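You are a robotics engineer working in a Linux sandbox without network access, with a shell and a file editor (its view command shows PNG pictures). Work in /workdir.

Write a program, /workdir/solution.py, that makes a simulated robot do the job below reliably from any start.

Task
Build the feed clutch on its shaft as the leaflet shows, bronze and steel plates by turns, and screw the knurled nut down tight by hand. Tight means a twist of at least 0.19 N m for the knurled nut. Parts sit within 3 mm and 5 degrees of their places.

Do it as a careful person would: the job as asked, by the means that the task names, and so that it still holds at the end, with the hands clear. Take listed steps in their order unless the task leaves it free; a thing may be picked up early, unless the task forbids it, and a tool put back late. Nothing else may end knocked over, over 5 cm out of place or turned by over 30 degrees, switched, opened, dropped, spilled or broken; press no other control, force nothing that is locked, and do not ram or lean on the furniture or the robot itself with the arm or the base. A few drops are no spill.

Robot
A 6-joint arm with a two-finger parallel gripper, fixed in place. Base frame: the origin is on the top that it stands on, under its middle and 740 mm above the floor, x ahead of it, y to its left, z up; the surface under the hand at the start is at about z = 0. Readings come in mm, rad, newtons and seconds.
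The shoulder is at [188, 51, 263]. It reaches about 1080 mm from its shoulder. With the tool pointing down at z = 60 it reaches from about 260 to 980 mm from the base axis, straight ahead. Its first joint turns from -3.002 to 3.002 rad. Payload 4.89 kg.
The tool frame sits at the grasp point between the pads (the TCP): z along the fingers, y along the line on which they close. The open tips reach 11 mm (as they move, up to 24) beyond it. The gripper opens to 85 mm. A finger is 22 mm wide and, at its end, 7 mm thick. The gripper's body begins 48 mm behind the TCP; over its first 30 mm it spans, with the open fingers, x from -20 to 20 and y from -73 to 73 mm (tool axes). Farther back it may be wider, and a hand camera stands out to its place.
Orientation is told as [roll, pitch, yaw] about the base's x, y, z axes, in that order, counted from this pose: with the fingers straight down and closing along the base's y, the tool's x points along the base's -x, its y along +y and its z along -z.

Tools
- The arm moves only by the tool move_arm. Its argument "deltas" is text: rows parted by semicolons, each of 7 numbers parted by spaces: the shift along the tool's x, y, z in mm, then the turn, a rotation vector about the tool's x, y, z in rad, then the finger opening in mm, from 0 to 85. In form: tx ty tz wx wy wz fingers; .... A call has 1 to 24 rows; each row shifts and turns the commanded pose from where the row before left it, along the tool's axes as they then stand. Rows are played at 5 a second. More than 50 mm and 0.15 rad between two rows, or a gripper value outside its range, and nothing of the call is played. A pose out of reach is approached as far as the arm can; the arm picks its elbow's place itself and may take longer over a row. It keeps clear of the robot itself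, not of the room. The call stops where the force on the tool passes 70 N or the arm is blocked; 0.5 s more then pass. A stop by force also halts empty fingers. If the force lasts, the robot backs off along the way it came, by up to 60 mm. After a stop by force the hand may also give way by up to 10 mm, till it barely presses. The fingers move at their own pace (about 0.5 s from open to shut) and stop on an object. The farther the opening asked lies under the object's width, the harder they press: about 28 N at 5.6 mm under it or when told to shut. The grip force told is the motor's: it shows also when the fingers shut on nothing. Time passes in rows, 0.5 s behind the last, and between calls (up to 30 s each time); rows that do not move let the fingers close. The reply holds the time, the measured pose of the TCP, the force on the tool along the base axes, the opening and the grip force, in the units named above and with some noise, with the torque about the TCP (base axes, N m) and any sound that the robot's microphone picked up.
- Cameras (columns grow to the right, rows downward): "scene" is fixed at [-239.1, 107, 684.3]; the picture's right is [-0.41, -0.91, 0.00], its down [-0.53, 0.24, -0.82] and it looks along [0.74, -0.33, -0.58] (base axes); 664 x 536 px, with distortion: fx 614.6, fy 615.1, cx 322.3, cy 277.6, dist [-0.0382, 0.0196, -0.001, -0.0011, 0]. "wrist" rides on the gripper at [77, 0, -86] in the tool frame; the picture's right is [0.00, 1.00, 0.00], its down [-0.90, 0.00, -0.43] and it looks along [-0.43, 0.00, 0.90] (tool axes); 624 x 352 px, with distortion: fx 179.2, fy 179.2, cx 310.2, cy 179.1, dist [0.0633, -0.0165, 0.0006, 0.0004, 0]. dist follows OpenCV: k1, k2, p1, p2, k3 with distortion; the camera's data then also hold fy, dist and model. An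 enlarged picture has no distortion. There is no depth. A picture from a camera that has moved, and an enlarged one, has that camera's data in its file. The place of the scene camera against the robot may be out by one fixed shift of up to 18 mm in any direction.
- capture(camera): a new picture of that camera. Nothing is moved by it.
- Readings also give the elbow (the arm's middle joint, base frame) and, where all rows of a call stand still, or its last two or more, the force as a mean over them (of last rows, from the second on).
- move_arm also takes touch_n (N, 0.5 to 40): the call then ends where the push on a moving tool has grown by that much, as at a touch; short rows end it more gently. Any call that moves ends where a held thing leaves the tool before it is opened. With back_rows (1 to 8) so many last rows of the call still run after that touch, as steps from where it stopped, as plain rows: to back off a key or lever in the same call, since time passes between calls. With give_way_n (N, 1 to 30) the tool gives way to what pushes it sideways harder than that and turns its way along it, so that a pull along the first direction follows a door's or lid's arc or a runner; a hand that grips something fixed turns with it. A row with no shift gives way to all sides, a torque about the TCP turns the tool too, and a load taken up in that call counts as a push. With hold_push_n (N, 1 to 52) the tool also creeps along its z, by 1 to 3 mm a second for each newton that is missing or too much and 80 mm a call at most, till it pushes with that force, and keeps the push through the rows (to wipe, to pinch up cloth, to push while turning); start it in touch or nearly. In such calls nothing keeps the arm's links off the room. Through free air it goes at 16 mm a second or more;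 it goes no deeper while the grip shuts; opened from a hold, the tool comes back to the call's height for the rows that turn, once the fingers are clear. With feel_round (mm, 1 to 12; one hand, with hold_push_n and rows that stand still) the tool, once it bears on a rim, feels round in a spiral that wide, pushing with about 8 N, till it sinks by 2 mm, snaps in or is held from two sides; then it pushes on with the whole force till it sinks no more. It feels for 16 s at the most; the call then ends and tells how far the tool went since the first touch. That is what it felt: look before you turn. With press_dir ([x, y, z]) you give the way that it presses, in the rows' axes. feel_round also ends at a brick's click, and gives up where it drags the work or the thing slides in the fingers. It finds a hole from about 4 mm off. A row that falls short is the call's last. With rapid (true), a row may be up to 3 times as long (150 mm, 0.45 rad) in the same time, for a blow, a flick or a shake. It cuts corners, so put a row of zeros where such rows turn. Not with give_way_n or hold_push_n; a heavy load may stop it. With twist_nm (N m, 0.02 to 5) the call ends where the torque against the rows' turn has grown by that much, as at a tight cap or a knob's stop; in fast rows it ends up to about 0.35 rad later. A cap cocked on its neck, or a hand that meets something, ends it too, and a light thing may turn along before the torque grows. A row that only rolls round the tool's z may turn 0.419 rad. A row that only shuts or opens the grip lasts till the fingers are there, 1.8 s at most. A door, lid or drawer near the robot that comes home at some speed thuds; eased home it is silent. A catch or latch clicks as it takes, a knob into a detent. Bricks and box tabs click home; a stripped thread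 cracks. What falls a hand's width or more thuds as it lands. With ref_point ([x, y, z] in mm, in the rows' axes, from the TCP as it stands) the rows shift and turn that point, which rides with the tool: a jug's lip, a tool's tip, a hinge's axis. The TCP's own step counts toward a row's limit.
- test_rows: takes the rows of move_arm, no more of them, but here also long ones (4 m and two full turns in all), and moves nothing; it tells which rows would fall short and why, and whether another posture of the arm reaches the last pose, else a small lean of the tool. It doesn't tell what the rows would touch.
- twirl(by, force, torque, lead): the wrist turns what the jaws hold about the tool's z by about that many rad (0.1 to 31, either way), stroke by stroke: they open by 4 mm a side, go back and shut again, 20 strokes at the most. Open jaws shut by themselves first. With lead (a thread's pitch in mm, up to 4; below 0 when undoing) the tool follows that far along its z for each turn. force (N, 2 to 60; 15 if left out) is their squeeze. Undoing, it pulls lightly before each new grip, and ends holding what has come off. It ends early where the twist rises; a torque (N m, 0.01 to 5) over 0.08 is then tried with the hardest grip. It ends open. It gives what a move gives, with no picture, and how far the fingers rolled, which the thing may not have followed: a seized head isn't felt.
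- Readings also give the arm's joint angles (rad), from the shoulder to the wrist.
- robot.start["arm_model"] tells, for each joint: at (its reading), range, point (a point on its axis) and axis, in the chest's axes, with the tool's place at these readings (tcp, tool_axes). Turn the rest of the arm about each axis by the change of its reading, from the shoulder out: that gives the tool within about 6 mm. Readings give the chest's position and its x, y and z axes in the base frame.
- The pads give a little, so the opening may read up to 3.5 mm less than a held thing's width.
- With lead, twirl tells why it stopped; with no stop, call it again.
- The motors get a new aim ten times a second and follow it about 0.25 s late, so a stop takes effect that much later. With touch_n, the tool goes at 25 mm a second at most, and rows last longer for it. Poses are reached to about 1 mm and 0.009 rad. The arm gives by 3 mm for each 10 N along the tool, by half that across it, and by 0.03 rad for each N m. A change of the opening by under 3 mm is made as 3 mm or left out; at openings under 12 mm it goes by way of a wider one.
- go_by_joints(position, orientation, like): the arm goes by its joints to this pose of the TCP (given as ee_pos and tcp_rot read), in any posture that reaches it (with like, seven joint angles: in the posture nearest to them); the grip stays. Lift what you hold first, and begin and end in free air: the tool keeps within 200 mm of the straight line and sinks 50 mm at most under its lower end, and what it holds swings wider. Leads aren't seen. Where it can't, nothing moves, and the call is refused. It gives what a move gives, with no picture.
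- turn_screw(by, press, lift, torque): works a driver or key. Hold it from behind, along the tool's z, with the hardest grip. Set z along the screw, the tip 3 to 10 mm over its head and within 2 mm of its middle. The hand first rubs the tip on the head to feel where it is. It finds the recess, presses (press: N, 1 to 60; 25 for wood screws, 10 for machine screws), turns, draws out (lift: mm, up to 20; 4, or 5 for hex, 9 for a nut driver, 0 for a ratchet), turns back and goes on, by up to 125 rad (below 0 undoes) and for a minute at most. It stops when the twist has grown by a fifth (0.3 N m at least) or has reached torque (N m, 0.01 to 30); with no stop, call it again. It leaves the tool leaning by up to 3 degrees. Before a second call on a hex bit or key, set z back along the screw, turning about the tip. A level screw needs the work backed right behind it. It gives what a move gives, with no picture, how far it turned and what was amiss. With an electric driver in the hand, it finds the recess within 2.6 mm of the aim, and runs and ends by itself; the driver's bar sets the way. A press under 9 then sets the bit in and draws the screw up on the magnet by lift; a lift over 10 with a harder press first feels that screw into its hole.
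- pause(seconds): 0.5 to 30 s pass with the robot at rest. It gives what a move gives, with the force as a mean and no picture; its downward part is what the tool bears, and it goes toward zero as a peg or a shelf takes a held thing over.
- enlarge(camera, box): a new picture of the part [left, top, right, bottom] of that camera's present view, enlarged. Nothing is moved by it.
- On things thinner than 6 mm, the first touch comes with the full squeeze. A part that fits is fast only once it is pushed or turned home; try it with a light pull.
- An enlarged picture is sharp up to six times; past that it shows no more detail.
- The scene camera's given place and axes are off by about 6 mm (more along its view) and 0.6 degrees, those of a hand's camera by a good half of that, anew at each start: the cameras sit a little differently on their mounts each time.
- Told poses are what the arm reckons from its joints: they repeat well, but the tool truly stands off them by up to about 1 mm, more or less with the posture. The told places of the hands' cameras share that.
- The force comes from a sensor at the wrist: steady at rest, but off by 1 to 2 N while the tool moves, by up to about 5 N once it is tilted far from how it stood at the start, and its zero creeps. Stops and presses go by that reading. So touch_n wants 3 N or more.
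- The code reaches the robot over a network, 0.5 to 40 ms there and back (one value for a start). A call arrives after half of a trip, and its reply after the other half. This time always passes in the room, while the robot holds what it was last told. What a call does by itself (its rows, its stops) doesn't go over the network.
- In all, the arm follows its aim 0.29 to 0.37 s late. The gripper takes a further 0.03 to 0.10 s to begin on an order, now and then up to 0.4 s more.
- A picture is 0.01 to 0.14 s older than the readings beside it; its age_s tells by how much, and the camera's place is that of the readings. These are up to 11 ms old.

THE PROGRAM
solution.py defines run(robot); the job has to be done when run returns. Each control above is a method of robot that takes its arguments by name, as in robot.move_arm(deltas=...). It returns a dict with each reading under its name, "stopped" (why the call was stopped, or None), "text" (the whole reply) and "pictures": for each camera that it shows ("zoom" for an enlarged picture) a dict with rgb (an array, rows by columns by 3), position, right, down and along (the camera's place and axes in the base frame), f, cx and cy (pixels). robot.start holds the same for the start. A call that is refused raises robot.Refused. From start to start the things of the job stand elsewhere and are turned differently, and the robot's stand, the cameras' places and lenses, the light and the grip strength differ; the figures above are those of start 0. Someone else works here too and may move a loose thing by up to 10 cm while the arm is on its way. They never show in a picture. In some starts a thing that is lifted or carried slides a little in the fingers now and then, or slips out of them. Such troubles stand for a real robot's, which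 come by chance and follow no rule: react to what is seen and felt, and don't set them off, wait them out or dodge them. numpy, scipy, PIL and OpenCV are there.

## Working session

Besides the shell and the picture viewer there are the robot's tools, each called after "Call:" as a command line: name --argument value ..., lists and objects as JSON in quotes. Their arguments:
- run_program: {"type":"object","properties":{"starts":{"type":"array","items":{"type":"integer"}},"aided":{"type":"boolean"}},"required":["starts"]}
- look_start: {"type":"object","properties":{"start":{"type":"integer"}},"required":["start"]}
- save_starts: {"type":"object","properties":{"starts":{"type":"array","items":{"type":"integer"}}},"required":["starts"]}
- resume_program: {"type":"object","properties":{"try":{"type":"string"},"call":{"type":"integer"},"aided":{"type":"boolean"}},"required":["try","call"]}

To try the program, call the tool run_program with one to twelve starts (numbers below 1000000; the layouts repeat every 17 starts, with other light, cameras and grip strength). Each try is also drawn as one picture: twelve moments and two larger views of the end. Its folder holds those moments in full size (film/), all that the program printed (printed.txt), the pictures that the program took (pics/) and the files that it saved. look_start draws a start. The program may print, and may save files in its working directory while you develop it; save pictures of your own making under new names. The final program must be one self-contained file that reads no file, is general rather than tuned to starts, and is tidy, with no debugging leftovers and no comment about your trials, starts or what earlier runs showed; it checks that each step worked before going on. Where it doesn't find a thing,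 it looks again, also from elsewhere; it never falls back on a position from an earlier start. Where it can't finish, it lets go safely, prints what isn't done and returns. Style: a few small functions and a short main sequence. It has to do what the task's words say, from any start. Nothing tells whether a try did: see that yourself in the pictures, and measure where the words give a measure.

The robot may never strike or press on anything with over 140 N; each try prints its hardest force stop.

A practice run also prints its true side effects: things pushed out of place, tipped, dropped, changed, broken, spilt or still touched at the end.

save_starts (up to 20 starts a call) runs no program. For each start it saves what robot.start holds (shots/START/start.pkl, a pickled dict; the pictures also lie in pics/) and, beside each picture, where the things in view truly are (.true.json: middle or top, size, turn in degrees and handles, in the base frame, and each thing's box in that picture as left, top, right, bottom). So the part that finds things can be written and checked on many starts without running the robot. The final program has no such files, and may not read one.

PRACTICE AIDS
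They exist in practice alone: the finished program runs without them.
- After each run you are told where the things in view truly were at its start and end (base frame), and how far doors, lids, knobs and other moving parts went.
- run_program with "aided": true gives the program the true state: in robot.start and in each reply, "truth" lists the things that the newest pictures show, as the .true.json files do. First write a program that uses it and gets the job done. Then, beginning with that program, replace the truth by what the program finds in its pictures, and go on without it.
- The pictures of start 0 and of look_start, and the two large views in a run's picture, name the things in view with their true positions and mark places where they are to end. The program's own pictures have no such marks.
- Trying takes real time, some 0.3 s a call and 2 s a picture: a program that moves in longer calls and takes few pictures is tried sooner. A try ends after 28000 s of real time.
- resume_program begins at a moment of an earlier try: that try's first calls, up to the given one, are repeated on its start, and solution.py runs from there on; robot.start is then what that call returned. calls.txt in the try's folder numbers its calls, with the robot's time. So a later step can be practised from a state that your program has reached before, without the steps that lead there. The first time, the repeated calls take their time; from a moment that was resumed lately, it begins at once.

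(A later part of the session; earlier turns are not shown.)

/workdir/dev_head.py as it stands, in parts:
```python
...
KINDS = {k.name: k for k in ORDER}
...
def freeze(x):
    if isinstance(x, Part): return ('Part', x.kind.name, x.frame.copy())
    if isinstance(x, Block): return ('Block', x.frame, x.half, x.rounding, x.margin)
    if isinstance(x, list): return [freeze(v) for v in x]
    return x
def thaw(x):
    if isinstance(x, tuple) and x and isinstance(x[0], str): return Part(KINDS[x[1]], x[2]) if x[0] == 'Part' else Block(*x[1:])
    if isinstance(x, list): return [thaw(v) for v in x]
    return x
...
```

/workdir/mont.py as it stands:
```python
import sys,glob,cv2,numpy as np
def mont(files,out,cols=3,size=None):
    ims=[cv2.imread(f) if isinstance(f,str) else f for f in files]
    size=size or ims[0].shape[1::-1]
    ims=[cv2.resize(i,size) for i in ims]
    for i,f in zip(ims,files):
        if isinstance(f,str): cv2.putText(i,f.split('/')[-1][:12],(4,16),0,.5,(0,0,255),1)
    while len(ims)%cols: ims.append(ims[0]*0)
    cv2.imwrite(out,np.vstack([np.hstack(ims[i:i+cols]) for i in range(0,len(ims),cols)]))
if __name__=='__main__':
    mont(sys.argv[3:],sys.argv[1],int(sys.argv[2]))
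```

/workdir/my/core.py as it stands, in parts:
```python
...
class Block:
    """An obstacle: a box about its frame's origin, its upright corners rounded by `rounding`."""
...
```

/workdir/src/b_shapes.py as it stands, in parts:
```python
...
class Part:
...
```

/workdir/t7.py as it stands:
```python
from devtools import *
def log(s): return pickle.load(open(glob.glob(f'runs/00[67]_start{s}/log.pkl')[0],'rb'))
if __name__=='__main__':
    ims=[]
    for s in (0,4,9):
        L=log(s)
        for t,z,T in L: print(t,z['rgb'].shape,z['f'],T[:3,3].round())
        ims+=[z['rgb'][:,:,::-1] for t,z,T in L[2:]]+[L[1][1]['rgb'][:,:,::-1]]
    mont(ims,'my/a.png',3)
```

```bash
cd /workdir && cat src/d_arm.py src/e_plan.py
```

```text
# ------------------------------------------------------ the arm and its room

AXIS = np.array([60.0, 0.0, 0.0])
MAST = np.array([-55.0, -165.0, 0.0])
SHOULDER_Z, UPPER_ARM, FOREARM = 263.0, 425.0, 392.0
WRIST_ASIDE, WRIST_LINK, TOOL_LENGTH = 134.0, 100.0, 242.0
TOOL_DOWN = pose(turn=(0, np.pi, 0))


def tip_reach(opening):
    """How far the fingertips stand beyond the TCP."""
    return np.interp(opening, (0, 20, 35, 50, 60, 70, 85), (23.9, 24.2, 23.1, 20.9, 18.9, 16.4, 11.1))


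def hand_balls(opening):
    """Balls (x, y, z, radius in the tool frame) that fill out fingers, gripper, camera and flange."""
    pad, tip = opening / 2, tip_reach(opening)
    half = [(x, pad + 3.5, tip - 3.5, 3.5) for x in (-8, 0, 8)]
    half += [(x, pad + 6, tip - back, 6) for x in (-5.5, 5.5) for back in (12, 22, 32)]
    half += [(x, pad + out, tip - 50, 12) for x in (-7, 7) for out in (8, 21)]
    half += [(0, 0.6 * pad + 34, -62, 17), (0, 48, -84, 18), (0, 20, -70, 21), (0, 22, -110, 18),
             (-47, 12, -90, 16), (-47, 12, -108, 16), (82, 9, -92, 19)]
    middle = [(x, 0, -59, 11) for x in (-9, 0, 9)] + [(-21, 0, -110, 18), (21, 0, -110, 18), (52, 0, -110, 10)]
    middle += [(0, 0, z, 45) for z in (-140, -175, -210, -245, -265)]
    return np.vstack([half, np.multiply(half, (1, -1, 1, 1)), middle])


def in_fingers(tool, opening):
    """A test for points that lie in the fingers or in the gripper's body."""
    def test(points):
        x, y, z = np.moveaxis(np.abs(carry(inv(tool), points) - (0, 0, tip_reach(opening) - 200)), -1, 0)
        fingers = (y > opening / 2 - 1) & (y < opening / 2 + 16) & (x < 12.5) & (z < 201)
        return fingers | (y < 75) & (x < 21) & (z < 162) & ((y > opening / 2 - 8) | (z < 135))
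    return test


def bearing_of(place):
    return np.arctan2(place[1] - AXIS[1], place[0] - AXIS[0])


def wrist_axes(places, z_axes):
    """For tool places and directions: the wrist's middle, and the arm's forward, side and wrist-link axes."""
    wrist = places - TOOL_LENGTH * z_axes
    x, y, _ = (wrist - AXIS).T
    bearing = np.arctan2(y, x) - np.arcsin(np.minimum(WRIST_ASIDE / np.hypot(x, y), 1))
    forward = np.stack([np.cos(bearing), np.sin(bearing), 0 * bearing], 1)
    side = np.cross(UP, forward)
    return wrist, forward, side, unit(np.cross(z_axes, side))


def roll_of(tools):
    """The angle of the last joint at these tool poses."""
    link = wrist_axes(tools[:, :3, 3], tools[:, :3, 2])[3]
    x_axes = tools[:, :3, 0]
    return np.arctan2((x_axes * np.cross(link, tools[:, :3, 2])).sum(1), -(x_axes * link).sum(1))


def tools_at(places, z_axes, rolls):
    link = wrist_axes(places, z_axes)[3]
    x_axes = np.sin(rolls)[:, None] * np.cross(link, z_axes) - np.cos(rolls)[:, None] * link
    tools = np.tile(np.eye(4), (len(places), 1, 1))
    tools[:, :3] = np.stack([x_axes, np.cross(z_axes, x_axes), z_axes, places], 2)
    return tools


def posture(tools):
    """For tool poses: how far within reach each is, and balls that fill out wrist and forearm."""
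    wrist, forward, side, link = wrist_axes(tools[:, :3, 3], tools[:, :3, 2])
    knee = wrist - WRIST_LINK * link
    out, up = ((knee - AXIS) * forward).sum(1), knee[:, 2] - SHOULDER_Z
    span = np.hypot(out, up)
    bend = np.clip((span ** 2 + UPPER_ARM ** 2 - FOREARM ** 2) / (2 * span * UPPER_ARM), -1, 1)
    lift = np.arctan2(up, out) + np.arccos(bend)
    elbow = AXIS + SHOULDER_Z * UP + UPPER_ARM * (np.cos(lift)[:, None] * forward + np.sin(lift)[:, None] * UP)
    end = knee - WRIST_ASIDE * side
    centres = [wrist - d * link for d in (50, 100, 125)] + [knee - d * side for d in (50, 90, 134, 160)]
    centres += [end + share * (elbow - end) for share in (0.12, 0.25, 0.4, 0.55, 0.7, 0.85, 1)]
    centres = np.stack(centres, 1)
    spare = np.minimum.reduce([UPPER_ARM + FOREARM - 4 - span, span - 155, out - 110,
                               apart(centres, MAST).min(1) - 92, 200 * (3.0 - np.abs(roll_of(tools))),
                               200 * (0.85 - np.abs((side * tools[:, :3, 2]).sum(1)))])
    return spare, np.concatenate([centres, np.full(centres.shape[:2] + (1,), 46.0)], 2)


@dataclass
class Block:
    """An obstacle: a box about its frame's origin, its upright corners rounded by `rounding`."""
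    frame: np.ndarray
    half: tuple
    rounding: float = 0.0
    margin: float = 0.0

    def distance(self, points, level=False):
        """How far the points lie outside it, or with `level` outside its ground plan."""
        def outside(a, b):
            return np.hypot(np.maximum(a, 0), np.maximum(b, 0)) + np.minimum(np.maximum(a, b), 0)

        x, y, z = np.moveaxis(np.abs(carry(inv(self.frame), points)) - self.half, -1, 0)
        beside = outside(x, y) - self.rounding
        return (beside if level else outside(beside, z)) - self.margin

    def contains(self, points):
        return self.distance(points) < -self.margin


def post(frame, radius, height, margin=0.0):
    return Block(frame @ pose((0, 0, height / 2)), (0, 0, height / 2), radius, margin)


TABLE = Block(pose((0, 0, -500)), (3000, 3000, 500))
ROBOT_FOOT = [Block(pose((-50, -50, 85)), (200, 162, 16), margin=4), post(pose(AXIS), 80, 330)]


def clearance(tools, balls, blocks):
    """For each tool pose the least gap between the blocks and the arm with these balls on its tool."""
    spare, arm = posture(tools)
    centres = np.einsum("nij,kj->nki", tools[:, :3, :3], balls[:, :3]) + tools[:, None, :3, 3]
    centres = np.concatenate([centres, arm[..., :3]], 1)
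    radii = np.r_[balls[:, 3], arm[0, :, 3]]
    gaps = np.min([(block.distance(centres) - radii).min(1) for block in blocks], 0)
    return np.where(spare < 0, spare - 100, gaps)


def straight(start, goal, step=45.0):
    """Poses along a straight line, the goal included."""
    change = offset(goal, start)
    count = int(max(norm(change[:3]) / step, norm(change[3:]) / 0.14)) + 1
    return [nudged(start, change * (i + 1) / count) for i in range(count)]


def swing(start, goal):
    """Poses along a curve round the robot that keeps the last joint within its range."""
    ends = np.stack([start, goal])
    x, y, z = (ends[:, :3, 3] - AXIS).T
    states = np.c_[np.hypot(x, y), np.arctan2(y, x), z, roll_of(ends), ends[:, :3, 2]]
    for count in range(1, 200):
        radius, bearing, z, roll, *z_axes = np.linspace(*states, count + 1).T
        places = AXIS + np.stack([radius * np.cos(bearing), radius * np.sin(bearing), z], 1)
        tools = tools_at(places, unit(np.stack(z_axes, 1)), roll)
        steps = inv(tools[:-1]) @ tools[1:]
        turns = Rotation.from_matrix(steps[:, :3, :3]).magnitude()
        if norm(steps[:, :3, 3], axis=1).max() < 47 and turns.max() < 0.142:
            return list(tools[1:])
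    raise Setback("there is no smooth way between two poses")


def looking_down(place, yaw):
    return pose(place, (0, 0, yaw)) @ TOOL_DOWN


def overhead(tool, height, least_radius=0):
    """The pose above this one, drawn in or out till it is in reach."""
    radius = max(apart(tool[:3, 3], AXIS), least_radius)
    radii = np.maximum(radius + np.array(sorted(range(-300, 200, 15), key=abs)), 180)
    places = AXIS + radii[:, None] * heading(bearing_of(tool[:3, 3])) + max(height, tool[2, 3]) * UP
    tools = tools_at(places, np.tile(tool[:3, 2], (len(places), 1)), np.repeat(roll_of(tool[None]), len(places)))
    return tools[np.argmax(posture(tools)[0] > 3)]


class Arm:
    """Moves the tool by poses. `held` is the part in the fingers, with its pose in the tool frame."""

    def __init__(self, robot):
        self.robot, self.lens = robot, robot.start["pictures"]["wrist"]
        self.opening, self.held = 85.0, None
        self.mount_error = np.eye(4)
        self.note(robot.start)
        self.aim = self.tool

    def note(self, reply):
        self.tool = pose(reply["ee_pos"], Rotation.from_euler("xyz", reply["tcp_rot"]).as_rotvec()) @ TOOL_DOWN
        self.gap, self.twist = reply["finger_gap"], reply["ft_torque"][2]
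        self.stopped = reply.get("stopped") or ""

    def carried(self):
        """The held part with its pose in the base frame."""
        return Part(self.held.kind, self.tool @ self.held.frame)

    def play(self, tools, **options):
        """Goes through the poses; tells whether it got to the end without a stop."""
        for first in range(0, len(tools), 24):
            rows = []
            for tool in tools[first:first + 24]:
                step, self.aim = inv(self.aim) @ tool, tool
                rows.append(" ".join(f"{v:.5f}" for v in (*step[:3, 3], *turn_of(step), self.opening)))
            self.note(self.robot.move_arm(deltas="; ".join(rows), **options))
            short = self.stopped or norm((self.tool - self.aim)[:3, 3]) > 6
            self.aim = nudged(self.aim, offset(self.tool, self.aim) * (1 if short else 0.3))
            if self.held and self.gap < 3:
                name, self.held = self.held.kind.name, None
                raise Setback(f"the {name} slipped out of the fingers")
            if short:
                return False
        return True

    def line(self, goal, step=45.0, **options):
        return self.play(straight(self.aim, goal, step), **options)

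    def settle(self, goal):
        """Goes to a goal in free air and takes out what is left of the arm's error there."""
        for _ in range(4):
            self.line(goal)
            if apart(self.tool[:3, 3], goal[:3, 3]) < 0.5 and abs((self.tool - goal)[2, 3]) < 1:
                break
            self.aim = nudged(self.aim, 0.5 * offset(self.tool, self.aim))

    def press(self, force, centre, turn=0.0):
        """Presses down lightly, and meanwhile turns about an upright axis as long as that goes easily."""
        angles = np.linspace(0, turn, int(abs(turn) / 0.035) + 4)[1:]
        options = dict(twist_nm=0.12) if turn else {}
        self.play([pose(centre, angle * UP) @ pose(-centre) @ self.aim for angle in angles],
                  hold_push_n=force, press_dir=(-self.aim[2, :3]).tolist(), **options)
        self.aim = self.tool

    def twirl(self, **options):
        self.note(self.robot.twirl(**options))
        self.aim, self.opening = self.tool, self.gap

    def grip(self, opening):
        self.opening = float(np.clip(opening, 0, 85))
        self.play([self.aim])

    def let_go(self, spare):
        self.held = None
        self.grip(self.gap + spare)

    def balls(self):
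        """Balls that fill out the hand and what it holds, in the tool frame."""
        if self.held is None:
            return np.vstack([hand_balls(self.gap), hand_balls(self.opening)])
        rims = carry(self.held.frame, self.held.kind.shape.rims[::12])
        return np.vstack([hand_balls(self.gap), np.c_[rims, np.ones(len(rims))]])

    def route(self, goal, blocks):
        """Poses that lead to the goal with as much room as can be had, or None."""
        balls = self.balls()
        ends = clearance(np.stack([self.aim, goal]), balls, blocks)
        sidesteps = [0 * UP] + [25 * heading(way * DEG) + 10 * UP for way in range(0, 360, 60)]
        for sidestep, room, radius, height in product(sidesteps, (22, 8, 1), (0, 420), (0, 120, 190, 260, 340, 420)):
            start = pose(sidestep) @ self.aim
            corners = [self.aim, start, overhead(start, height, radius), overhead(goal, height, radius), goal]
            legs = [swing(a, b) for a, b in zip(corners, corners[1:]) if not np.allclose(a, b, atol=0.01)]
            tools = [tool for leg in legs for tool in leg + leg[-1:]][:-1] or [goal]
            fine = np.array([t for a, b in zip([self.aim] + tools, tools) for t in straight(a, b, 12)])
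            away = [norm(fine[:, :3, 3] - end[:3, 3], axis=1) for end in (self.aim, goal)]
            wanted = np.minimum(*(gap - 2 + 0.1 * distance for gap, distance in zip(ends, away)))
            if (clearance(fine, balls, blocks) > np.minimum(wanted, room)).all():
                return tools
        return None

    def travel(self, goal, blocks):
        """Goes to the goal round the blocks."""
        tools = self.route(goal, blocks)
        if tools is None:
            raise Setback("there is no free way to the next pose")
        if not self.play(tools):
            raise Setback(f"the arm did not get to its next pose ({self.stopped or 'out of reach'})")

    def picture(self, box, blockers=()):
        zoom = self.robot.enlarge(camera="wrist", box=[int(round(v)) for v in box])["pictures"]["zoom"]
        return View(zoom, self.mount_error, [in_fingers(self.tool, self.gap), *blockers])

    def panorama(self):
        """Two pictures that span the camera's view ahead of the fingers."""
        rows, columns = self.lens["rgb"].shape[:2]
        return [self.picture((left * columns, 0, (left + 0.58) * columns, 0.58 * rows)) for left in (0, 0.42)]

    def close_up(self, point, radius, blockers=()):
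        """An enlarged picture of the ball with this radius about the point."""
        size, focal = np.array(self.lens["rgb"].shape[1::-1]), self.lens["f"]
        x, y, z = carry(inv(self.tool @ CAMERA), point)
        half = np.clip(focal * radius * norm((x, y, z)) / z ** 2 / size[1], 1 / 12, 1 / 2) * size
        middle = np.clip((self.lens["cx"] + focal * x / z, self.lens["cy"] + focal * y / z), half, size - half)
        return self.picture(np.r_[middle - half, middle + half], blockers)

# ------------------------------------------------------ the bench from above

WOOD_TINT = np.array([0.21, 0.35])
BLUE_TINT = np.array([-0.61, -0.46])


def bench_grey(colours):
    """The shade of the grey bench among those of a picture."""
    grey = np.abs(colours[..., 1] + colours[..., 2]) < 0.22
    if grey.sum() < 100:
        return np.median(colours.reshape(-1, 3), 0)
    return np.r_[np.percentile(colours[grey, 0], 30), np.median(colours[grey, 1:], 0)]


class Plan:
    """A square grid on a level plane, on which pictures are seen as from straight above."""

    def __init__(self, centre, half, cell, z):
        steps = np.arange(-half, half + cell, cell)
        x, y = np.meshgrid(centre[0] + steps, centre[1] + steps)
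        self.points, self.cell = np.stack([x, y, np.full(x.shape, z)], -1), cell

    def covered(self, view):
        pixels = view.project(self.points)
        return ((pixels > 1) & (pixels < view.size - 2)).all(-1)

    def paint(self, view, hidden=np.False_):
        """The view's shades with the grey bench as zero, and where it has any."""
        pixels, seen = view.project(self.points), self.covered(view) & ~hidden
        colours = shades(view.sample(cv2.GaussianBlur(view.rgb, (0, 0), 0.7), pixels))
        return (colours - bench_grey(colours[seen | ~seen.any()])) * seen[..., None], seen

    def blend(self, views, feature):
        """A feature of the shades, averaged over the views with more weight on the nearer ones."""
        total, weights = 0, 1e-12
        for view in views:
            colours, seen = self.paint(view)
            weight = seen * (500 / norm(self.points - view.camera[:3, 3], axis=-1)) ** 4
            total, weights = total + weight * feature(colours), weights + weight
        return np.float32(total / weights)

    def kernel_axes(self, half, angle=0.0):
        steps = np.arange(-int(half / self.cell), int(half / self.cell) + 1) * self.cell
        return np.moveaxis(rotated(np.stack(np.meshgrid(steps, steps), -1), -angle), -1, 0)

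    @staticmethod
    def stands_out(values, inside, around):
        return cv2.filter2D(values, -1, np.float32(inside / inside.sum() - around / around.sum()))

    def peaks(self, scores, least, apart):
        """The cells with the best scores, best first and some way apart."""
        scores, cells = scores.copy(), []
        while scores.max() > least and len(cells) < 20:
            cells.append(np.unravel_index(scores.argmax(), scores.shape))
            scores[norm(self.points - self.points[cells[-1]], axis=-1) < apart] = least
        return cells

    def oblongs(self, values, length, width, least, within=np.inf, open_back=False):
        """Frames of oblongs in which the values exceed those round them, and their scores."""
        angles = np.arange(0, 360 if open_back else 180, 3) * DEG
        scores = []
        for angle in angles:
            x, y = self.kernel_axes(np.hypot(length, width) / 2 + 35, angle)
            beyond = np.maximum(np.abs(x) - length / 2, np.abs(y) - width / 2)
            around = (beyond > 0) & (beyond < 25) & ((y < 0) | (not open_back))
            scores.append(self.stands_out(values, beyond <= 0, around))
        best, turn = np.max(scores, 0), angles[np.argmax(scores, 0)]
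        best[apart(self.points, self.points.mean((0, 1))) > within] = least
        return [(best[cell], pose((*self.points[cell][:2], 0), (0, 0, turn[cell])))
                for cell in self.peaks(best, least, max(length, width))]


def woody(colours):
    return likeness(colours, WOOD_TINT * 1.15, 0.25)


def stand_guesses(views):
    """Poses of blue plates, those amid wood and away from white paper first."""
    plan = Plan(AXIS, 1100, 6, 12)
    wood = cv2.GaussianBlur(plan.blend(views, woody), (0, 0), 200 / plan.cell)
    paper = cv2.blur(plan.blend(views, lambda colours: colours[..., 0] > 0.4), (25, 25))
    blue = plan.blend(views, lambda colours: likeness(colours, BLUE_TINT, 0.4))
    return [frame for _, frame in plan.oblongs(blue * np.sqrt(wood / wood.max()) * (1 - paper), 120, 84, 0.1)]


def sightings(view, plan, kinds, hidden):
    """Patches that have the colour and size of a kind of part: (strength, kind, place)."""
    colours, seen = plan.paint(view, hidden)
    ground = cv2.medianBlur(np.uint8(np.clip(colours * 100 + 128, 0, 255)), int(60 / plan.cell) * 2 + 1) / 100 - 1.28
    odd = np.clip(norm((colours - ground) * (1, 2, 2), axis=-1) / 0.3 - 0.3, 0, 1) * seen
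    light = np.float32(colours[..., 0])
    mottled = np.clip(np.abs(light - cv2.GaussianBlur(light, (0, 0), 4 / plan.cell)) / 0.08 - 0.3, 0, 1)
    mottled *= cv2.erode(np.uint8(seen & (np.abs(colours[..., 1] + colours[..., 2]) < 0.3)), np.ones((3, 3)))
    radii = np.hypot(*plan.kernel_axes(45))
    whole = cv2.erode(np.uint8(plan.covered(view)), np.uint8(radii < 25))
    found = []
    for kind in kinds:
        values = np.float32(mottled if kind is SPLINED_HUB else odd * kind.suits(colours))
        beyond = radii - kind.shape.radius
        scores = plan.stands_out(values, beyond < 0, (beyond > 3) & (beyond < 12)) * whole
        found += [(scores[cell], kind, plan.points[cell]) for cell in plan.peaks(scores, kind.plain, 45)]
    return found
```

```bash
cd /workdir && cat src/i_mounting.py src/j_main.py; ls; ls runs 2>/dev/null | tail -5
```

```text
# --------------------------------------------------------- building the clutch

THREAD_PITCH = 1.75
NUT_TORQUE = 0.35
WIGGLE, ONE_SPLINE = (3, -6, 10, -14, 7), (5,) * 13


def measure_held(arm, bench):
    """Measures how the part sits in the fingers."""
    kind, expected = arm.held.kind, arm.carried()
    view = arm.close_up(expected.middle, kind.shape.radius + kind.shape.height / 4 + 6)
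    grip = carry(arm.tool, (0, 0, tip_reach(arm.gap) - 4))
    swung = [pose(grip, arm.tool[:3, 1] * tilt * DEG) @ pose(-grip) @ expected.frame for tilt in (0, -10, 10, -20, 20)]
    score, frame = fit_part(kind, swung, [view], 10, (4, 4, 4, 0.2, 0.2, 0.2), keep=5)
    trace('held', view, score=score, part=Part(kind, frame), expected=expected.frame)
    if score < 0.25 or not bench.looks_right(kind, frame, view):
        raise Setback(f"the {kind.name} is not to be made out in the fingers")
    arm.held.frame = inv(arm.tool) @ frame


def placings(bench, kind):
    """The poses in which a part fits on its seat: lugs in the drum's slots, teeth between the hub's splines."""
    seat = bench.seat()
    for part in bench.stack:
        if (kind, part.kind) in ((BRONZE_PLATE, CLUTCH_DRUM), (STEEL_PLATE, SPLINED_HUB)):
            seat = seat @ spin(yaw_of(inv(seat) @ part.frame))
    count = kind.folds or 24
    return np.stack([seat @ spin(2 * np.pi * i / count) for i in range(count)])


def carry_to_shaft(arm, bench):
    """Holds the part over the shaft, turned so that the hand has room all the way down."""
    options = placings(bench, arm.held.kind)
    heights = (SHAFT_TOP + 12, max(options[0, 2, 3], 70))
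    high, low = (at_height(options, z) @ inv(arm.held.frame) for z in heights)
    blocks = [TABLE, *bench.fixtures(), *(part.block() for part in bench.loose)]
    room = np.minimum(clearance(high, hand_balls(85), blocks), clearance(low, hand_balls(85), blocks))
    merit = np.minimum(room, 20) - roll_cost(arm, high)
    if room[merit.argmax()] < 2:
        raise Setback(f"the hand has no room at the shaft as it holds the {arm.held.kind.name}")
    arm.travel(high[merit.argmax()], bench.obstacles())


def aim_at_shaft(arm, bench):
    """Lines the held part up just over the shaft's tip. Returns its pose on its seat."""
    now = arm.carried()
    placing = min(placings(bench, now.kind), key=lambda option: abs(yaw_of(inv(option) @ now.frame)))
    if not now.kind.folds:
        placing = placing @ spin(yaw_of(inv(placing) @ now.frame))
    arm.settle(at_height(placing, SHAFT_TOP + 3) @ inv(arm.held.frame))
    return placing


def release_height(bench, held, placing):
    """How low the hand can bring the part's foot."""
    heights = np.arange(placing[2, 3] + 0.5, SHAFT_TOP, 0.5)
    tools = at_height(np.tile(placing, (len(heights), 1, 1)), heights) @ inv(held.frame)
    blocks = bench.fixtures() + bench.shaft() + bench.under_fingers(held.kind)
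    blocked = clearance(tools, hand_balls(held.kind.width + 1), blocks) < 0.3
    return heights[blocked].max(initial=heights[0] - 0.5) + 0.5


def work_down(arm, bench, depth, turns=WIGGLE):
    """Lowers the tool by so much along the shaft, and tells whether it got there.

    Where it catches, it pushes lightly and tries these turns.
    """
    goal = arm.tool[2, 3] - depth
    for _ in range(4):
        arm.line(at_height(arm.aim, goal), step=3, touch_n=8)
        caught = arm.tool[2, 3]
        trace('lowered', None, short=caught - goal, at=(arm.carried().frame - bench.stand)[:3, 3] if arm.held else None)
        if caught < goal + 1.2:
            return True
        for turn in (0, *turns):
            arm.press(6, bench.stand[:3, 3], turn * DEG)
            trace('pressed', None, turn=turn, short=arm.tool[2, 3] - goal)
            if arm.stopped:
                arm.press(6, bench.stand[:3, 3], -np.sign(turn) * 2 * DEG)
                break
            if arm.tool[2, 3] < max(caught - 3, goal + 1.2):
                break
        else:
            break
    return False


def start_nut(arm, bench):
    """Turns the nut on under a light push, and tells by a light pull whether its thread has caught."""
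    arm.line(raised(arm.aim, -9), step=1.5, touch_n=4)
    arm.press(5, bench.stand[:3, 3], -70 * DEG)
    trace('started', None, at=(arm.carried().frame - bench.stand)[:3, 3], stop=arm.stopped)
    caught = not arm.line(raised(arm.aim, 7), step=1, touch_n=10)
    trace('pulled', None, at=(arm.carried().frame - bench.stand)[:3, 3], caught=caught, F=STATE['reply']['contact_force'])
    return caught


def thread(arm, bench):
    """Slides the held part down the shaft as far as the hand gets; tells whether it went over the tip.

    The pressure plate hides its splines, so it is turned on and on till they drop in.
    """
    kind, placing = arm.held.kind, aim_at_shaft(arm, bench)
    if kind is KNURLED_NUT:
        return start_nut(arm, bench)
    depth = arm.carried().frame[2, 3] - release_height(bench, arm.held, placing)
    work_down(arm, bench, depth, ONE_SPLINE if kind is PRESSURE_PLATE else WIGGLE)
    return arm.carried().frame[2, 3] < THREAD_TOP - 4


def draw_off(arm):
    """Lifts the held part to just above the shaft."""
    arm.line(raised(arm.aim, SHAFT_TOP + 12 - arm.carried().frame[2, 3]), step=5, touch_n=15)


def mount(arm, bench):
    """Threads the held part on the shaft and lets it go as near its seat as the hand gets."""
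    kind = arm.held.kind
    carry_to_shaft(arm, bench)
    for _ in range(3):
        measure_held(arm, bench)
        if is_awkward(arm.held):
            return
        if thread(arm, bench):
            break
        draw_off(arm)
    else:
        raise Setback(f"the {kind.name} does not go over the shaft's tip")
    arm.let_go(8)
    bench.unchecked = True
    arm.line(at_height(arm.aim, max(arm.aim[2, 3] + 30, SHAFT_TOP + 20)))


def views_of_shaft(arm, bench):
    """Close views of the shaft from one side after another, the first from where the hand is if that will do."""
    place, yaw = bench.stand[:3, 3], yaw_of(arm.tool @ TOOL_DOWN)
    nut = next((part for part in bench.stack if part.kind is KNURLED_NUT), None)
    ready = apart(arm.tool[:3, 3], place) < 25 and tilt_of(arm.tool @ TOOL_DOWN) < 10 * DEG and arm.tool[2, 3] < 200
    for turn in (0, 70, -70):
        if turn or not ready:
            visit(arm, bench, place + 175 * UP, yaw + turn * DEG)
        if arm.gap < 80:
            arm.grip(85)
        yield arm.close_up(place + 90 * UP, 62, bench.hiding(place, but=nut))


def fit_on_shaft(bench, kind, seat, view):
    """The part as it shows on the shaft, on its seat or caught above it, or None."""
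    score, frame = refine(kind.shape, seat, [view], (0.4, 0.4, 3, 0.02, 0.02, 0.1))
    if score < 0.5:
        turns = np.arange(0, 2 * np.pi / kind.folds, 15 * DEG) if kind.folds else [0]
        tilts = [0 * UP] + [17 * DEG * heading(way * DEG) for way in range(0, 360, 45) if kind.shape.height < 15]
        guesses = [pose((*seat[:2, 3], z), tilt) @ spin(yaw_of(seat) + turn)
                   for z in np.arange(seat[2, 3], SHAFT_TOP + 2, 3) for tilt in tilts for turn in turns]
        guesses.sort(key=lambda guess: -view.slide(kind.shape, guess, 0)[0])
        fits = [refine(kind.shape, guess, [view], (1, 1, 4, 0.1, 0.1, 0.2), (3, 2, 1.2, 0.7, 0.5)) for guess in guesses[:8]]
        other, caught = max(fits, key=lambda fit: fit[0])
        if other > score + 0.08:
            score, frame = other, caught
    trace('seated', view, score=score, part=Part(kind, frame), off=(frame - seat)[:3, 3])
    if score > 0.3 and frame[2, 3] > seat[2, 3] - 3.5 and bench.looks_right(kind, frame, view):
        return Part(kind, frame)
    return None


def find_on_shaft(arm, bench, kind, seat):
    """Looks for a part on the shaft: (part or None, the last view)."""
    for view in views_of_shaft(arm, bench):
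        part = fit_on_shaft(bench, kind, seat, view)
        if part:
            break
    return part, view


def over_shaft(arm, bench, yaws, opening):
    """Brings the empty hand right over the shaft, at the heading among these that suits it best."""
    tools = np.stack([looking_down(bench.stand[:3, 3] + (SHAFT_TOP + 45) * UP, yaw) for yaw in yaws])
    room = clearance(at_height(tools, 100), hand_balls(opening), bench.fixtures())
    above = tools[np.argmax(np.minimum(room, 20) - roll_cost(arm, tools))]
    arm.travel(above, bench.obstacles())
    arm.opening = opening
    arm.settle(above)


def tamp(arm, bench, part):
    """Presses a plate that has caught on the hub flat with the fingertips, on one side after another."""
    across_slope = np.arctan2(part.frame[1, 2], part.frame[0, 2]) + np.pi / 2
    drum_top = bench.stack[1].frame[2, 3] + DRUM.height
    for aside in (45, -45, 0):
        over_shaft(arm, bench, across_slope + np.array([aside, aside + 180]) * DEG, 32.0)
        sank = work_down(arm, bench, arm.tool[2, 3] - tip_reach(arm.gap) - drum_top + 2)
        arm.line(at_height(arm.aim, SHAFT_TOP + 30))
        if sank:
            break


def follow_drum(bench, view):
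    """The drum turns freely on the shaft, so its turn is measured anew."""
    drum = bench.stack[1]
    view.blockers = view.blockers[:1] + bench.hiding(drum.middle, but=drum)
    score, frame = fit_part(CLUTCH_DRUM, [drum.frame], [view], 0, (0.3, 0.3, 1, 0.001, 0.001, 0.1))
    trace('drum', None, score=score, yaw=yaw_of(frame) / DEG)
    if score > 0.25:
        drum.frame = drum.frame @ spin(yaw_of(inv(drum.frame) @ frame))


def check_shaft(arm, bench):
    """Counts the part that is due as fitted if it lies on its seat, and frees it if it has caught."""
    kind, seat = bench.due(), bench.seat()
    part, view = find_on_shaft(arm, bench, kind, placings(bench, kind)[0])
    highest = SHAFT_TOP + 2 if kind is KNURLED_NUT else seat[2, 3] + 3.5
    if part and part.frame[2, 3] < highest and tilt_of(part.frame) < 5 * DEG:
        part.frame = seat @ spin(yaw_of(inv(seat) @ part.frame))
        bench.stack.append(part)
    elif part and kind in (BRONZE_PLATE, STEEL_PLATE) and (tilt_of(part.frame) > 5 * DEG or part.frame[2, 3] < 87):
        return tamp(arm, bench, part)
    elif part:
        take(arm, bench, part)
        draw_off(arm)
    bench.unchecked = False
    if BRONZE_PLATE in ORDER[len(bench.stack):][:1]:
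        follow_drum(bench, view)


def nut_height(arm, bench):
    """How high the nut's foot stands on the shaft."""
    nut, _ = find_on_shaft(arm, bench, KNURLED_NUT, bench.seat(-1))
    if nut is None:
        bench.stack.pop()
        raise Setback("the knurled nut is not to be seen on the shaft")
    return nut.frame[2, 3]


def straddle_nut(arm, bench, foot):
    over_shaft(arm, bench, np.arange(0, 360, 15) * DEG, KNURLED_NUT.width + SPARE_OPENING)
    if not arm.line(at_height(arm.aim, foot + 3 + tip_reach(KNURLED_NUT.width)), step=5, touch_n=6):
        raise Setback("the fingers met something on the way to the knurled nut")


def final_twist(arm):
    """Grips the nut and turns on by small steps; returns the twist that it holds against."""
    idle = arm.twist
    arm.grip(0)
    for _ in range(12):
        arm.play([arm.aim @ spin(0.015)] * 3)
        trace('twist', None, twist=arm.twist - idle)
        if arm.twist - idle > NUT_TORQUE:
            break
    twist = arm.twist - idle
    arm.let_go(SPARE_OPENING)
    return twist


def tighten(arm, bench):
    """Runs the nut down with the fingers, and checks that it lies on the collar and holds against a twist."""
    straddle_nut(arm, bench, nut_height(arm, bench))
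    for _ in range(3):
        arm.twirl(by=16, torque=NUT_TORQUE, lead=THREAD_PITCH)
        if arm.stopped:
            break
    twist = final_twist(arm)
    arm.line(raised(arm.aim, 25))
    foot = nut_height(arm, bench)
    trace('tight', None, twist=twist, foot=foot)
    if foot < bench.seat(-1)[2, 3] + 3.5:
        bench.tight = twist > NUT_TORQUE
    elif twist > NUT_TORQUE:
        straddle_nut(arm, bench, foot)
        arm.twirl(by=-7, force=40, lead=-THREAD_PITCH)
        arm.let_go(SPARE_OPENING)
        raise Setback("the knurled nut bound before it was down")


# -------------------------------------------------------------------- the job

PATIENCE = 36


def advance(arm, bench):
    """Takes the step of the job that is due."""
    if not bench.leaflet:
        study_stand(arm, bench)
    elif len(bench.stack) == len(ORDER):
        tighten(arm, bench)
    elif arm.held and is_awkward(arm.held):
        put_down(arm, bench)
    elif arm.held:
        mount(arm, bench)
    elif bench.unchecked:
        check_shaft(arm, bench)
    elif bench.next_part() is None:
        survey(arm, bench)
    else:
        pick_up(arm, bench, bench.next_part())


def withdraw(arm, bench):
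    """Puts down what is in the fingers and takes the open hand up and clear."""
    if arm.held:
        put_down(arm, bench)
    visit(arm, bench, arm.tool[:3, 3] * (1, 1, 0) + 300 * UP, yaw_of(arm.tool @ TOOL_DOWN))


def recover(arm, bench):
    """Forgets what may no longer be true after a setback, and gets clear."""
    if bench.leaflet and len(bench.stack) < len(ORDER) and not arm.held:
        bench.forget(bench.due())
        bench.unchecked |= bool(apart(arm.tool[:3, 3], bench.stand[:3, 3]) < 40)
    try:
        withdraw(arm, bench)
    except Setback as setback:
        print(f"Setback while getting clear: {setback}.")


def run(robot):
    arm, bench, steps = Arm(robot), Bench(), Counter()
    arm, bench = trace_begin(robot, arm, bench)
    while not bench.tight and steps[len(bench.stack)] < PATIENCE:
        steps[len(bench.stack)] += 1
        trace_step(arm, bench)
        try:
            advance(arm, bench)
        except Setback as setback:
            print(f"Setback: {setback}.")
            trace('setback', None, why=setback)
            steps[len(bench.stack)] += 4
            recover(arm, bench)
    recover(arm, bench)
    undone = [f"fit the {kind.name}" for kind in ORDER[len(bench.stack):]] + ["tighten the knurled nut"]
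    print("The clutch is built and its nut is tight." if bench.tight else f"Not done: {', '.join(undone)}.")
__pycache__
build.sh
dev.py
dev_head.py
devtools.py
dims.py
ed.py
lib.py
m_probe.py
m_survey.py
m_try.py
m_x.py
mont.py
my
pics
resume.py
runs
shots
show.py
simstate.py
solution.py
src
start0
summ.py
t1.py
t10.py
t11.py
t12.py
t13.py
t14.py
t15.py
t16.py
t17.py
t18.py
t19.py
t2.py
t20.py
t21.py
t22.py
t23.py
t24.py
t25.py
t26.py
t27.py
t28.py
t29.py
t3.py
t30.py
t4.py
t5.py
t6.py
t7.py
t8.py
t9.py
tr.sh
029_start4
029_start5
029_start6
029_start8
029_start9
```

```bash
cd /workdir && python3 - <<'E'
import re
s=open('dev_head.py').read()
s=s.replace("""    if isinstance(x, Block): return ('Block',""","""    if isinstance(x, Kind): return ('Kind', x.name)
    if isinstance(x, Block): return ('Block',""")
s=s.replace("""return Part(KINDS[x[1]], x[2]) if x[0] == 'Part' else Block(*x[1:])""","""return Part(KINDS[x[1]], x[2]) if x[0] == 'Part' else KINDS[x[1]] if x[0] == 'Kind' else Block(*x[1:])""")
open('dev_head.py','w').write(s)
E
cat simstate.py show.py tr.sh resume.py; ls runs/029_start9 runs/029_start9/pics | head -30; ./tr.sh 029 9 zzz | cut -c1-220 | head -60
```

```text
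from show import *
exec(open('dev_head.py').read().split('STATE = {}')[0])
import core
core.trace=lambda *a,**k:None
class A(Arm):
    def __init__(s): s.played=[]
    def play(s,tools,**o):
        s.played+=list(tools); s.tool=s.aim=tools[-1]; return True
def state(run,s,call):
    S=[x for t,_,x,c in load(run,s) if t=='state' and c<=call][-1]
    b=Bench(); a=A()
    for k,v in S['bench'].items(): setattr(b,k,thaw(v))
    for k,v in S['arm'].items():
        if k!='lens': setattr(a,k,thaw(v))
    return a,b
from devtools import *
KINDS={k.name:k for k in ORDER}
def entries(run,s): return load(run,s)
def view_of(d): return unslim(d,gap=d.get('gap',85))
def show(run,s,tags,lo=0,hi=10**6,cols=3,size=None,gain=1.4,raw=False):
    ims=[]
    for tag,d,x,call in load(run,s):
        if tag in tags and lo<=call<=hi and d is not None:
            v=view_of(d)
            if 'fits' in x: x=dict(zip(('score','part'),max(x['fits'],key=lambda f:f[0])))
            if 'part' in x and x['part'] and not raw: ims.append(overlay(v,KINDS[x['part'][0]].shape,x['part'][1],gain,'%d %s %.2f'%(call,tag,x.get('score',0))))
            else: ims.append(overlay(v,RING,pose((0,0,9999)),gain,'%d %s'%(call,tag)))
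    mont(ims[:24],'my/a.png',min(cols,len(ims)),size)
if __name__=='__main__':
    a=sys.argv; o=dict(x.split('=') for x in a[4:])
    c=int(o.get('cols',3))
    show(int(a[1]),int(a[2]),a[3].split(','),int(o.get('lo',0)),int(o.get('hi',1e6)),c,(468,262) if c>3 else None,float(o.get('gain',1.4)),'raw' in o)
#!/bin/bash
# tr.sh RUN START [grep -v pattern]
grep -v "${3:- far \| near \| drum score}" /workdir/runs/$(printf %03d $1)_start$2/trace.txt | sed 's/  */ /g; s/\[ /[/g' | cut -c1-${W:-190}
import sys,glob,pickle,base64,os
run,call=int(sys.argv[1]),int(sys.argv[2]); d=glob.glob(f'runs/{run:03d}_start{sys.argv[3] if len(sys.argv)>3 and sys.argv[3].isdigit() else "*"}')[0]
S=[x for t,_,x,c in pickle.load(open(d+'/log.pkl','rb')) if t=='state' and c<=call][-1]
open('my/resume_tail.py','w').write('RESUME = pickle.loads(base64.b64decode(%r))\n'%base64.b64encode(pickle.dumps(S)))
os.system('./build.sh dev_head.py my/resume_tail.py '+' '.join(a for a in sys.argv[3:] if a.endswith('.py')))
print(d,'call',S['calls'],'stack',len(S['bench']['stack']),'held',S['arm']['held'] and S['arm']['held'][1])
runs/029_start9:
calls.txt
film
film.png
log.pkl
pics
printed.txt
solution.py
trace.txt

runs/029_start9/pics:
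000_scene.json
000_scene.png
000_wrist.json
000_wrist.png
002_zoom.json
002_zoom.png
005_zoom.json
005_zoom.png
006_zoom.json
006_zoom.png
007_zoom.json
007_zoom.png
009_zoom.json
009_zoom.png
010_zoom.json
010_zoom.png
011_zoom.json
011_zoom.png
014_zoom.json./tr.sh: line 3: printf: 029: invalid octal number
grep: /workdir/runs/002_start9/trace.txt: No such file or directory
```

```bash
cd /workdir && ./tr.sh 29 9 zzz | head -60; cat runs/029_start9/printed.txt | head -20; cat devtools.py
```

```text
18 furniture boards=[(0.75, array([829.21, -262.68])), (0.63, array([385.21, -246.68]))] sheets=[(0.74, array([641.21, -514.68]), 180)]
67 survey missing=[]
69 far score=0.80 part=thrust ring [941.4 -336.3 24. ] yaw -2.1 tilt 0.0
71 near score=0.74 part=thrust ring [940.5 -335.9 24. ] yaw -3.1 tilt 0.0
74 gripped gap=32.70 off=[0.12 0.25 -0.49] lean=8.00
77 held score=0.87 part=thrust ring [620.9 -274.6 145.8] yaw -15.8 tilt 1.0 expected=[620.9 -274.8 146.2]
79 lowered short=0.53 at=[-1.05 0.16 66.53]
83 seated score=0.66 part=thrust ring [620.7 -274.8 34.5] yaw 180.0 tilt 0.1 off=[-0.1 0.02 0.51]
85 far score=0.56 part=clutch drum [1039.7 -250.7 0. ] yaw 73.0 tilt 0.0
87 near score=0.24 part=clutch drum [1036.8 -248.4 0. ] yaw 81.1 tilt 0.0
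87 setback why=the clutch drum has moved
127 survey missing=['clutch drum']
127 setback why=the clutch drum is nowhere to be seen
130 seated score=0.13 part=clutch drum [620.9 -274.9 38.6] yaw 179.1 tilt 0.2 off=[0.01 -0.03 0.62]
132 seated score=0.11 part=clutch drum [620.8 -274.8 37.3] yaw -179.3 tilt 0.2 off=[-0.07 0.09 -0.74]
134 seated score=0.16 part=clutch drum [620.8 -274.9 38.8] yaw -179.6 tilt 0.1 off=[-0.06 -0.05 0.81]
168 survey missing=[]
170 far score=0.54 part=clutch drum [1039.5 -250.5 0. ] yaw 73.3 tilt 0.0
172 near score=0.23 part=clutch drum [1035.8 -252. 0. ] yaw 130.1 tilt 0.0
172 setback why=the clutch drum has moved
213 survey missing=['clutch drum']
213 setback why=the clutch drum is nowhere to be seen
216 seated score=0.13 part=clutch drum [620.8 -275. 38. ] yaw 179.6 tilt 0.4 off=[-0.02 -0.14 0.01]
218 seated score=0.14 part=clutch drum [620.8 -274.8 36.8] yaw 177.9 tilt 0.3 off=[-0.09 0.04 -1.21]
220 seated score=0.15 part=clutch drum [620.7 -274.8 38.3] yaw -179.3 tilt 0.2 off=[-0.13 0.01 0.32]
255 survey missing=[]
257 far score=0.53 part=clutch drum [1040. -250.6 0. ] yaw 73.3 tilt 0.0
259 near score=0.20 part=clutch drum [1035.9 -251.4 0. ] yaw 112.6 tilt 0.0
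259 setback why=the clutch drum has moved
298 survey missing=['clutch drum']
298 setback why=the clutch drum is nowhere to be seen
301 seated score=0.11 part=clutch drum [620.9 -274.9 39.4] yaw 178.4 tilt 0.2 off=[0.02 -0.06 1.38]
303 seated score=0.13 part=clutch drum [620.8 -274.8 37.3] yaw -179.7 tilt 0.1 off=[-0.07 -0. -0.66]
305 seated score=0.16 part=clutch drum [620.8 -274.9 38.6] yaw -179.6 tilt 0.2 off=[0. -0.07 0.59]
340 survey missing=[]
cpu 108
Setback: the clutch drum has moved.
Setback: the clutch drum is nowhere to be seen.
Setback: the clutch drum has moved.
Setback: the clutch drum is nowhere to be seen.
Setback: the clutch drum has moved.
Setback: the clutch drum is nowhere to be seen.
Not done: fit the clutch drum, fit the splined hub, fit the bronze plate, fit the steel plate, fit the bronze plate, fit the steel plate, fit the bronze plate, fit the steel plate, fit the bronze plate, fit the steel plate, fit the bronze plate, fit the pressure plate, fit the clutch spring, fit the spring collar, fit the knurled nut, tighten the knurled nut.
Traceback (most recent call last):
  File "solution.py", line 1662, in run
    pickle.dump(LOG, open('log.pkl', 'wb'))
    ~~~~~~~~~~~^^^^^^^^^^^^^^^^^^^^^^^^^^^^
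_pickle.PicklingError: Can't pickle <class '<run_path>.Kind'>: import of module '<run_path>' failed
import sys,glob,pickle,json,time,importlib.util,numpy as np,cv2
np.set_printoptions(suppress=True,precision=2,linewidth=170)
src=''.join(open(f).read() for f in sorted(glob.glob('/workdir/src/[a-y]_*.py')))
open('/workdir/my/core.py','w').write(src); sys.path.insert(0,'/workdir/my')
from core import *
from mont import mont
def overlay(view,shape,frame,gain=1.0,text='',up=1):
    im=np.clip(view.rgb[:,:,::-1]*gain,0,255).astype(np.uint8).copy()
    if up!=1: im=cv2.resize(im,None,fx=up,fy=up,interpolation=cv2.INTER_CUBIC)
    _,px,_=view.outline(shape,frame)
    for u in px:
        u=(u+.5)*up-.5
        cv2.circle(im,(int(u[0]*16),int(u[1]*16)),14,(0,255,0),-1,cv2.LINE_AA,4)
    cv2.putText(im,text,(4,im.shape[0]-8),0,.55,(0,0,255),2)
    return im
def desc(f): return '%s yaw %.1f tilt %.1f'%(f[:3,3].round(2),yaw_of(f)/DEG,tilt_of(f)/DEG)
def unslim(d,blockers=True,gap=85):
    T=d['told']
    v=View(dict(rgb=d["rgb"] if d["rgb"].ndim==3 else cv2.imdecode(d["rgb"],1),position=T[:3,3],right=T[:3,0],down=T[:3,1],along=T[:3,2],f=d['f'],cx=d['c'][0],cy=d['c'][1]),blockers=[in_fingers(d['tool'],gap)])
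    v.camera=d['camera'].copy(); v.tool=d['tool']; return v
def load(run,s,name='log.pkl'): return pickle.load(open(glob.glob(f'/workdir/runs/{run:03d}_start{s}/{name}')[0],'rb'))
```

```bash
cd /workdir && cat runs/029_start9/pics/085_zoom.json; echo; sed -n 80,90p runs/029_start9/calls.txt | cut -c1-200; python3 - <<'E'
from devtools import *
import t8
ims=[cv2.imread(f'runs/029_start9/pics/{n:03d}_zoom.png') for n in (85,87,170,172)]
mont([np.clip(i*1.5,0,255).astype(np.uint8) for i in ims],'my/a.png',2,None)
E
sed -n 1,30p t8.py
```

```text
80 76.3 s move_arm
81 77.5 s move_arm
82 78.8 s move_arm
83 78.8 s enlarge
84 82.0 s move_arm
85 82.1 s enlarge
86 84.4 s move_arm
87 84.5 s enlarge
88 87.3 s move_arm
89 91.8 s move_arm
90 91.9 s enlarge
from devtools import *
from t7 import log
def truth(s):
    T=[]
    for f in glob.glob(f'shots/{s}/pics/*.true.json'):
        J=json.load(open(f)); J=J if isinstance(J,list) else J.get('things',J)
        for t in J:
            if not any(u['name']==t['name'] and norm(np.subtract(u['centre'],t['centre']))<3 for u in T): T.append(t)
    return T
if __name__=='__main__':
  ims=[]
  for s in range(17):
    L=log(s); C=L[2][2][:2,3]
    xs=C[0]+np.arange(-700,700,3.); ys=C[1]-60+np.arange(480,-480,-3.)
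    P=np.stack([*np.meshgrid(xs,ys),np.full((len(ys),len(xs)),14.)],-1)
    acc=np.zeros(P.shape);w=np.zeros(P.shape[:2])+1e-9
    for t,z,T in L[2:]:
        v=View(z); px=v.project(P); d=carry(inv(v.camera),P)[...,2]
        ok=(px>0).all(-1)&(px<v.size-1).all(-1)&(d>0)
        if t=='over': ok&=(px[...,1]<200)
        ww=ok*(v.focal/np.maximum(d,1))**12
        acc+=v.sample(v.rgb,px)*ww[...,None];w+=ww
    im=np.uint8(np.clip(acc/w[...,None]*1.3,0,255))[:,:,::-1].copy(); cv2.putText(im,str(s),(4,16),0,.6,(0,0,255),2)
    ims.append(im)
  mont(ims,'my/a.png',4)
  print(truth(0)[0],[len(truth(s)) for s in range(17)])cat: runs/029_start9/pics/085_zoom.json: No such file or directory
[ WARN:0@0.908] global loadsave.cpp:275 findDecoder imread_('runs/029_start9/pics/085_zoom.png'): can't open/read file: check file path/integrity
[ WARN:0@0.922] global loadsave.cpp:275 findDecoder imread_('runs/029_start9/pics/172_zoom.png'): can't open/read file: check file path/integrity
Traceback (most recent call last):
  File "<stdin>", line 4, in <module>
TypeError: unsupported operand type(s) for *: 'NoneType' and 'float'
```

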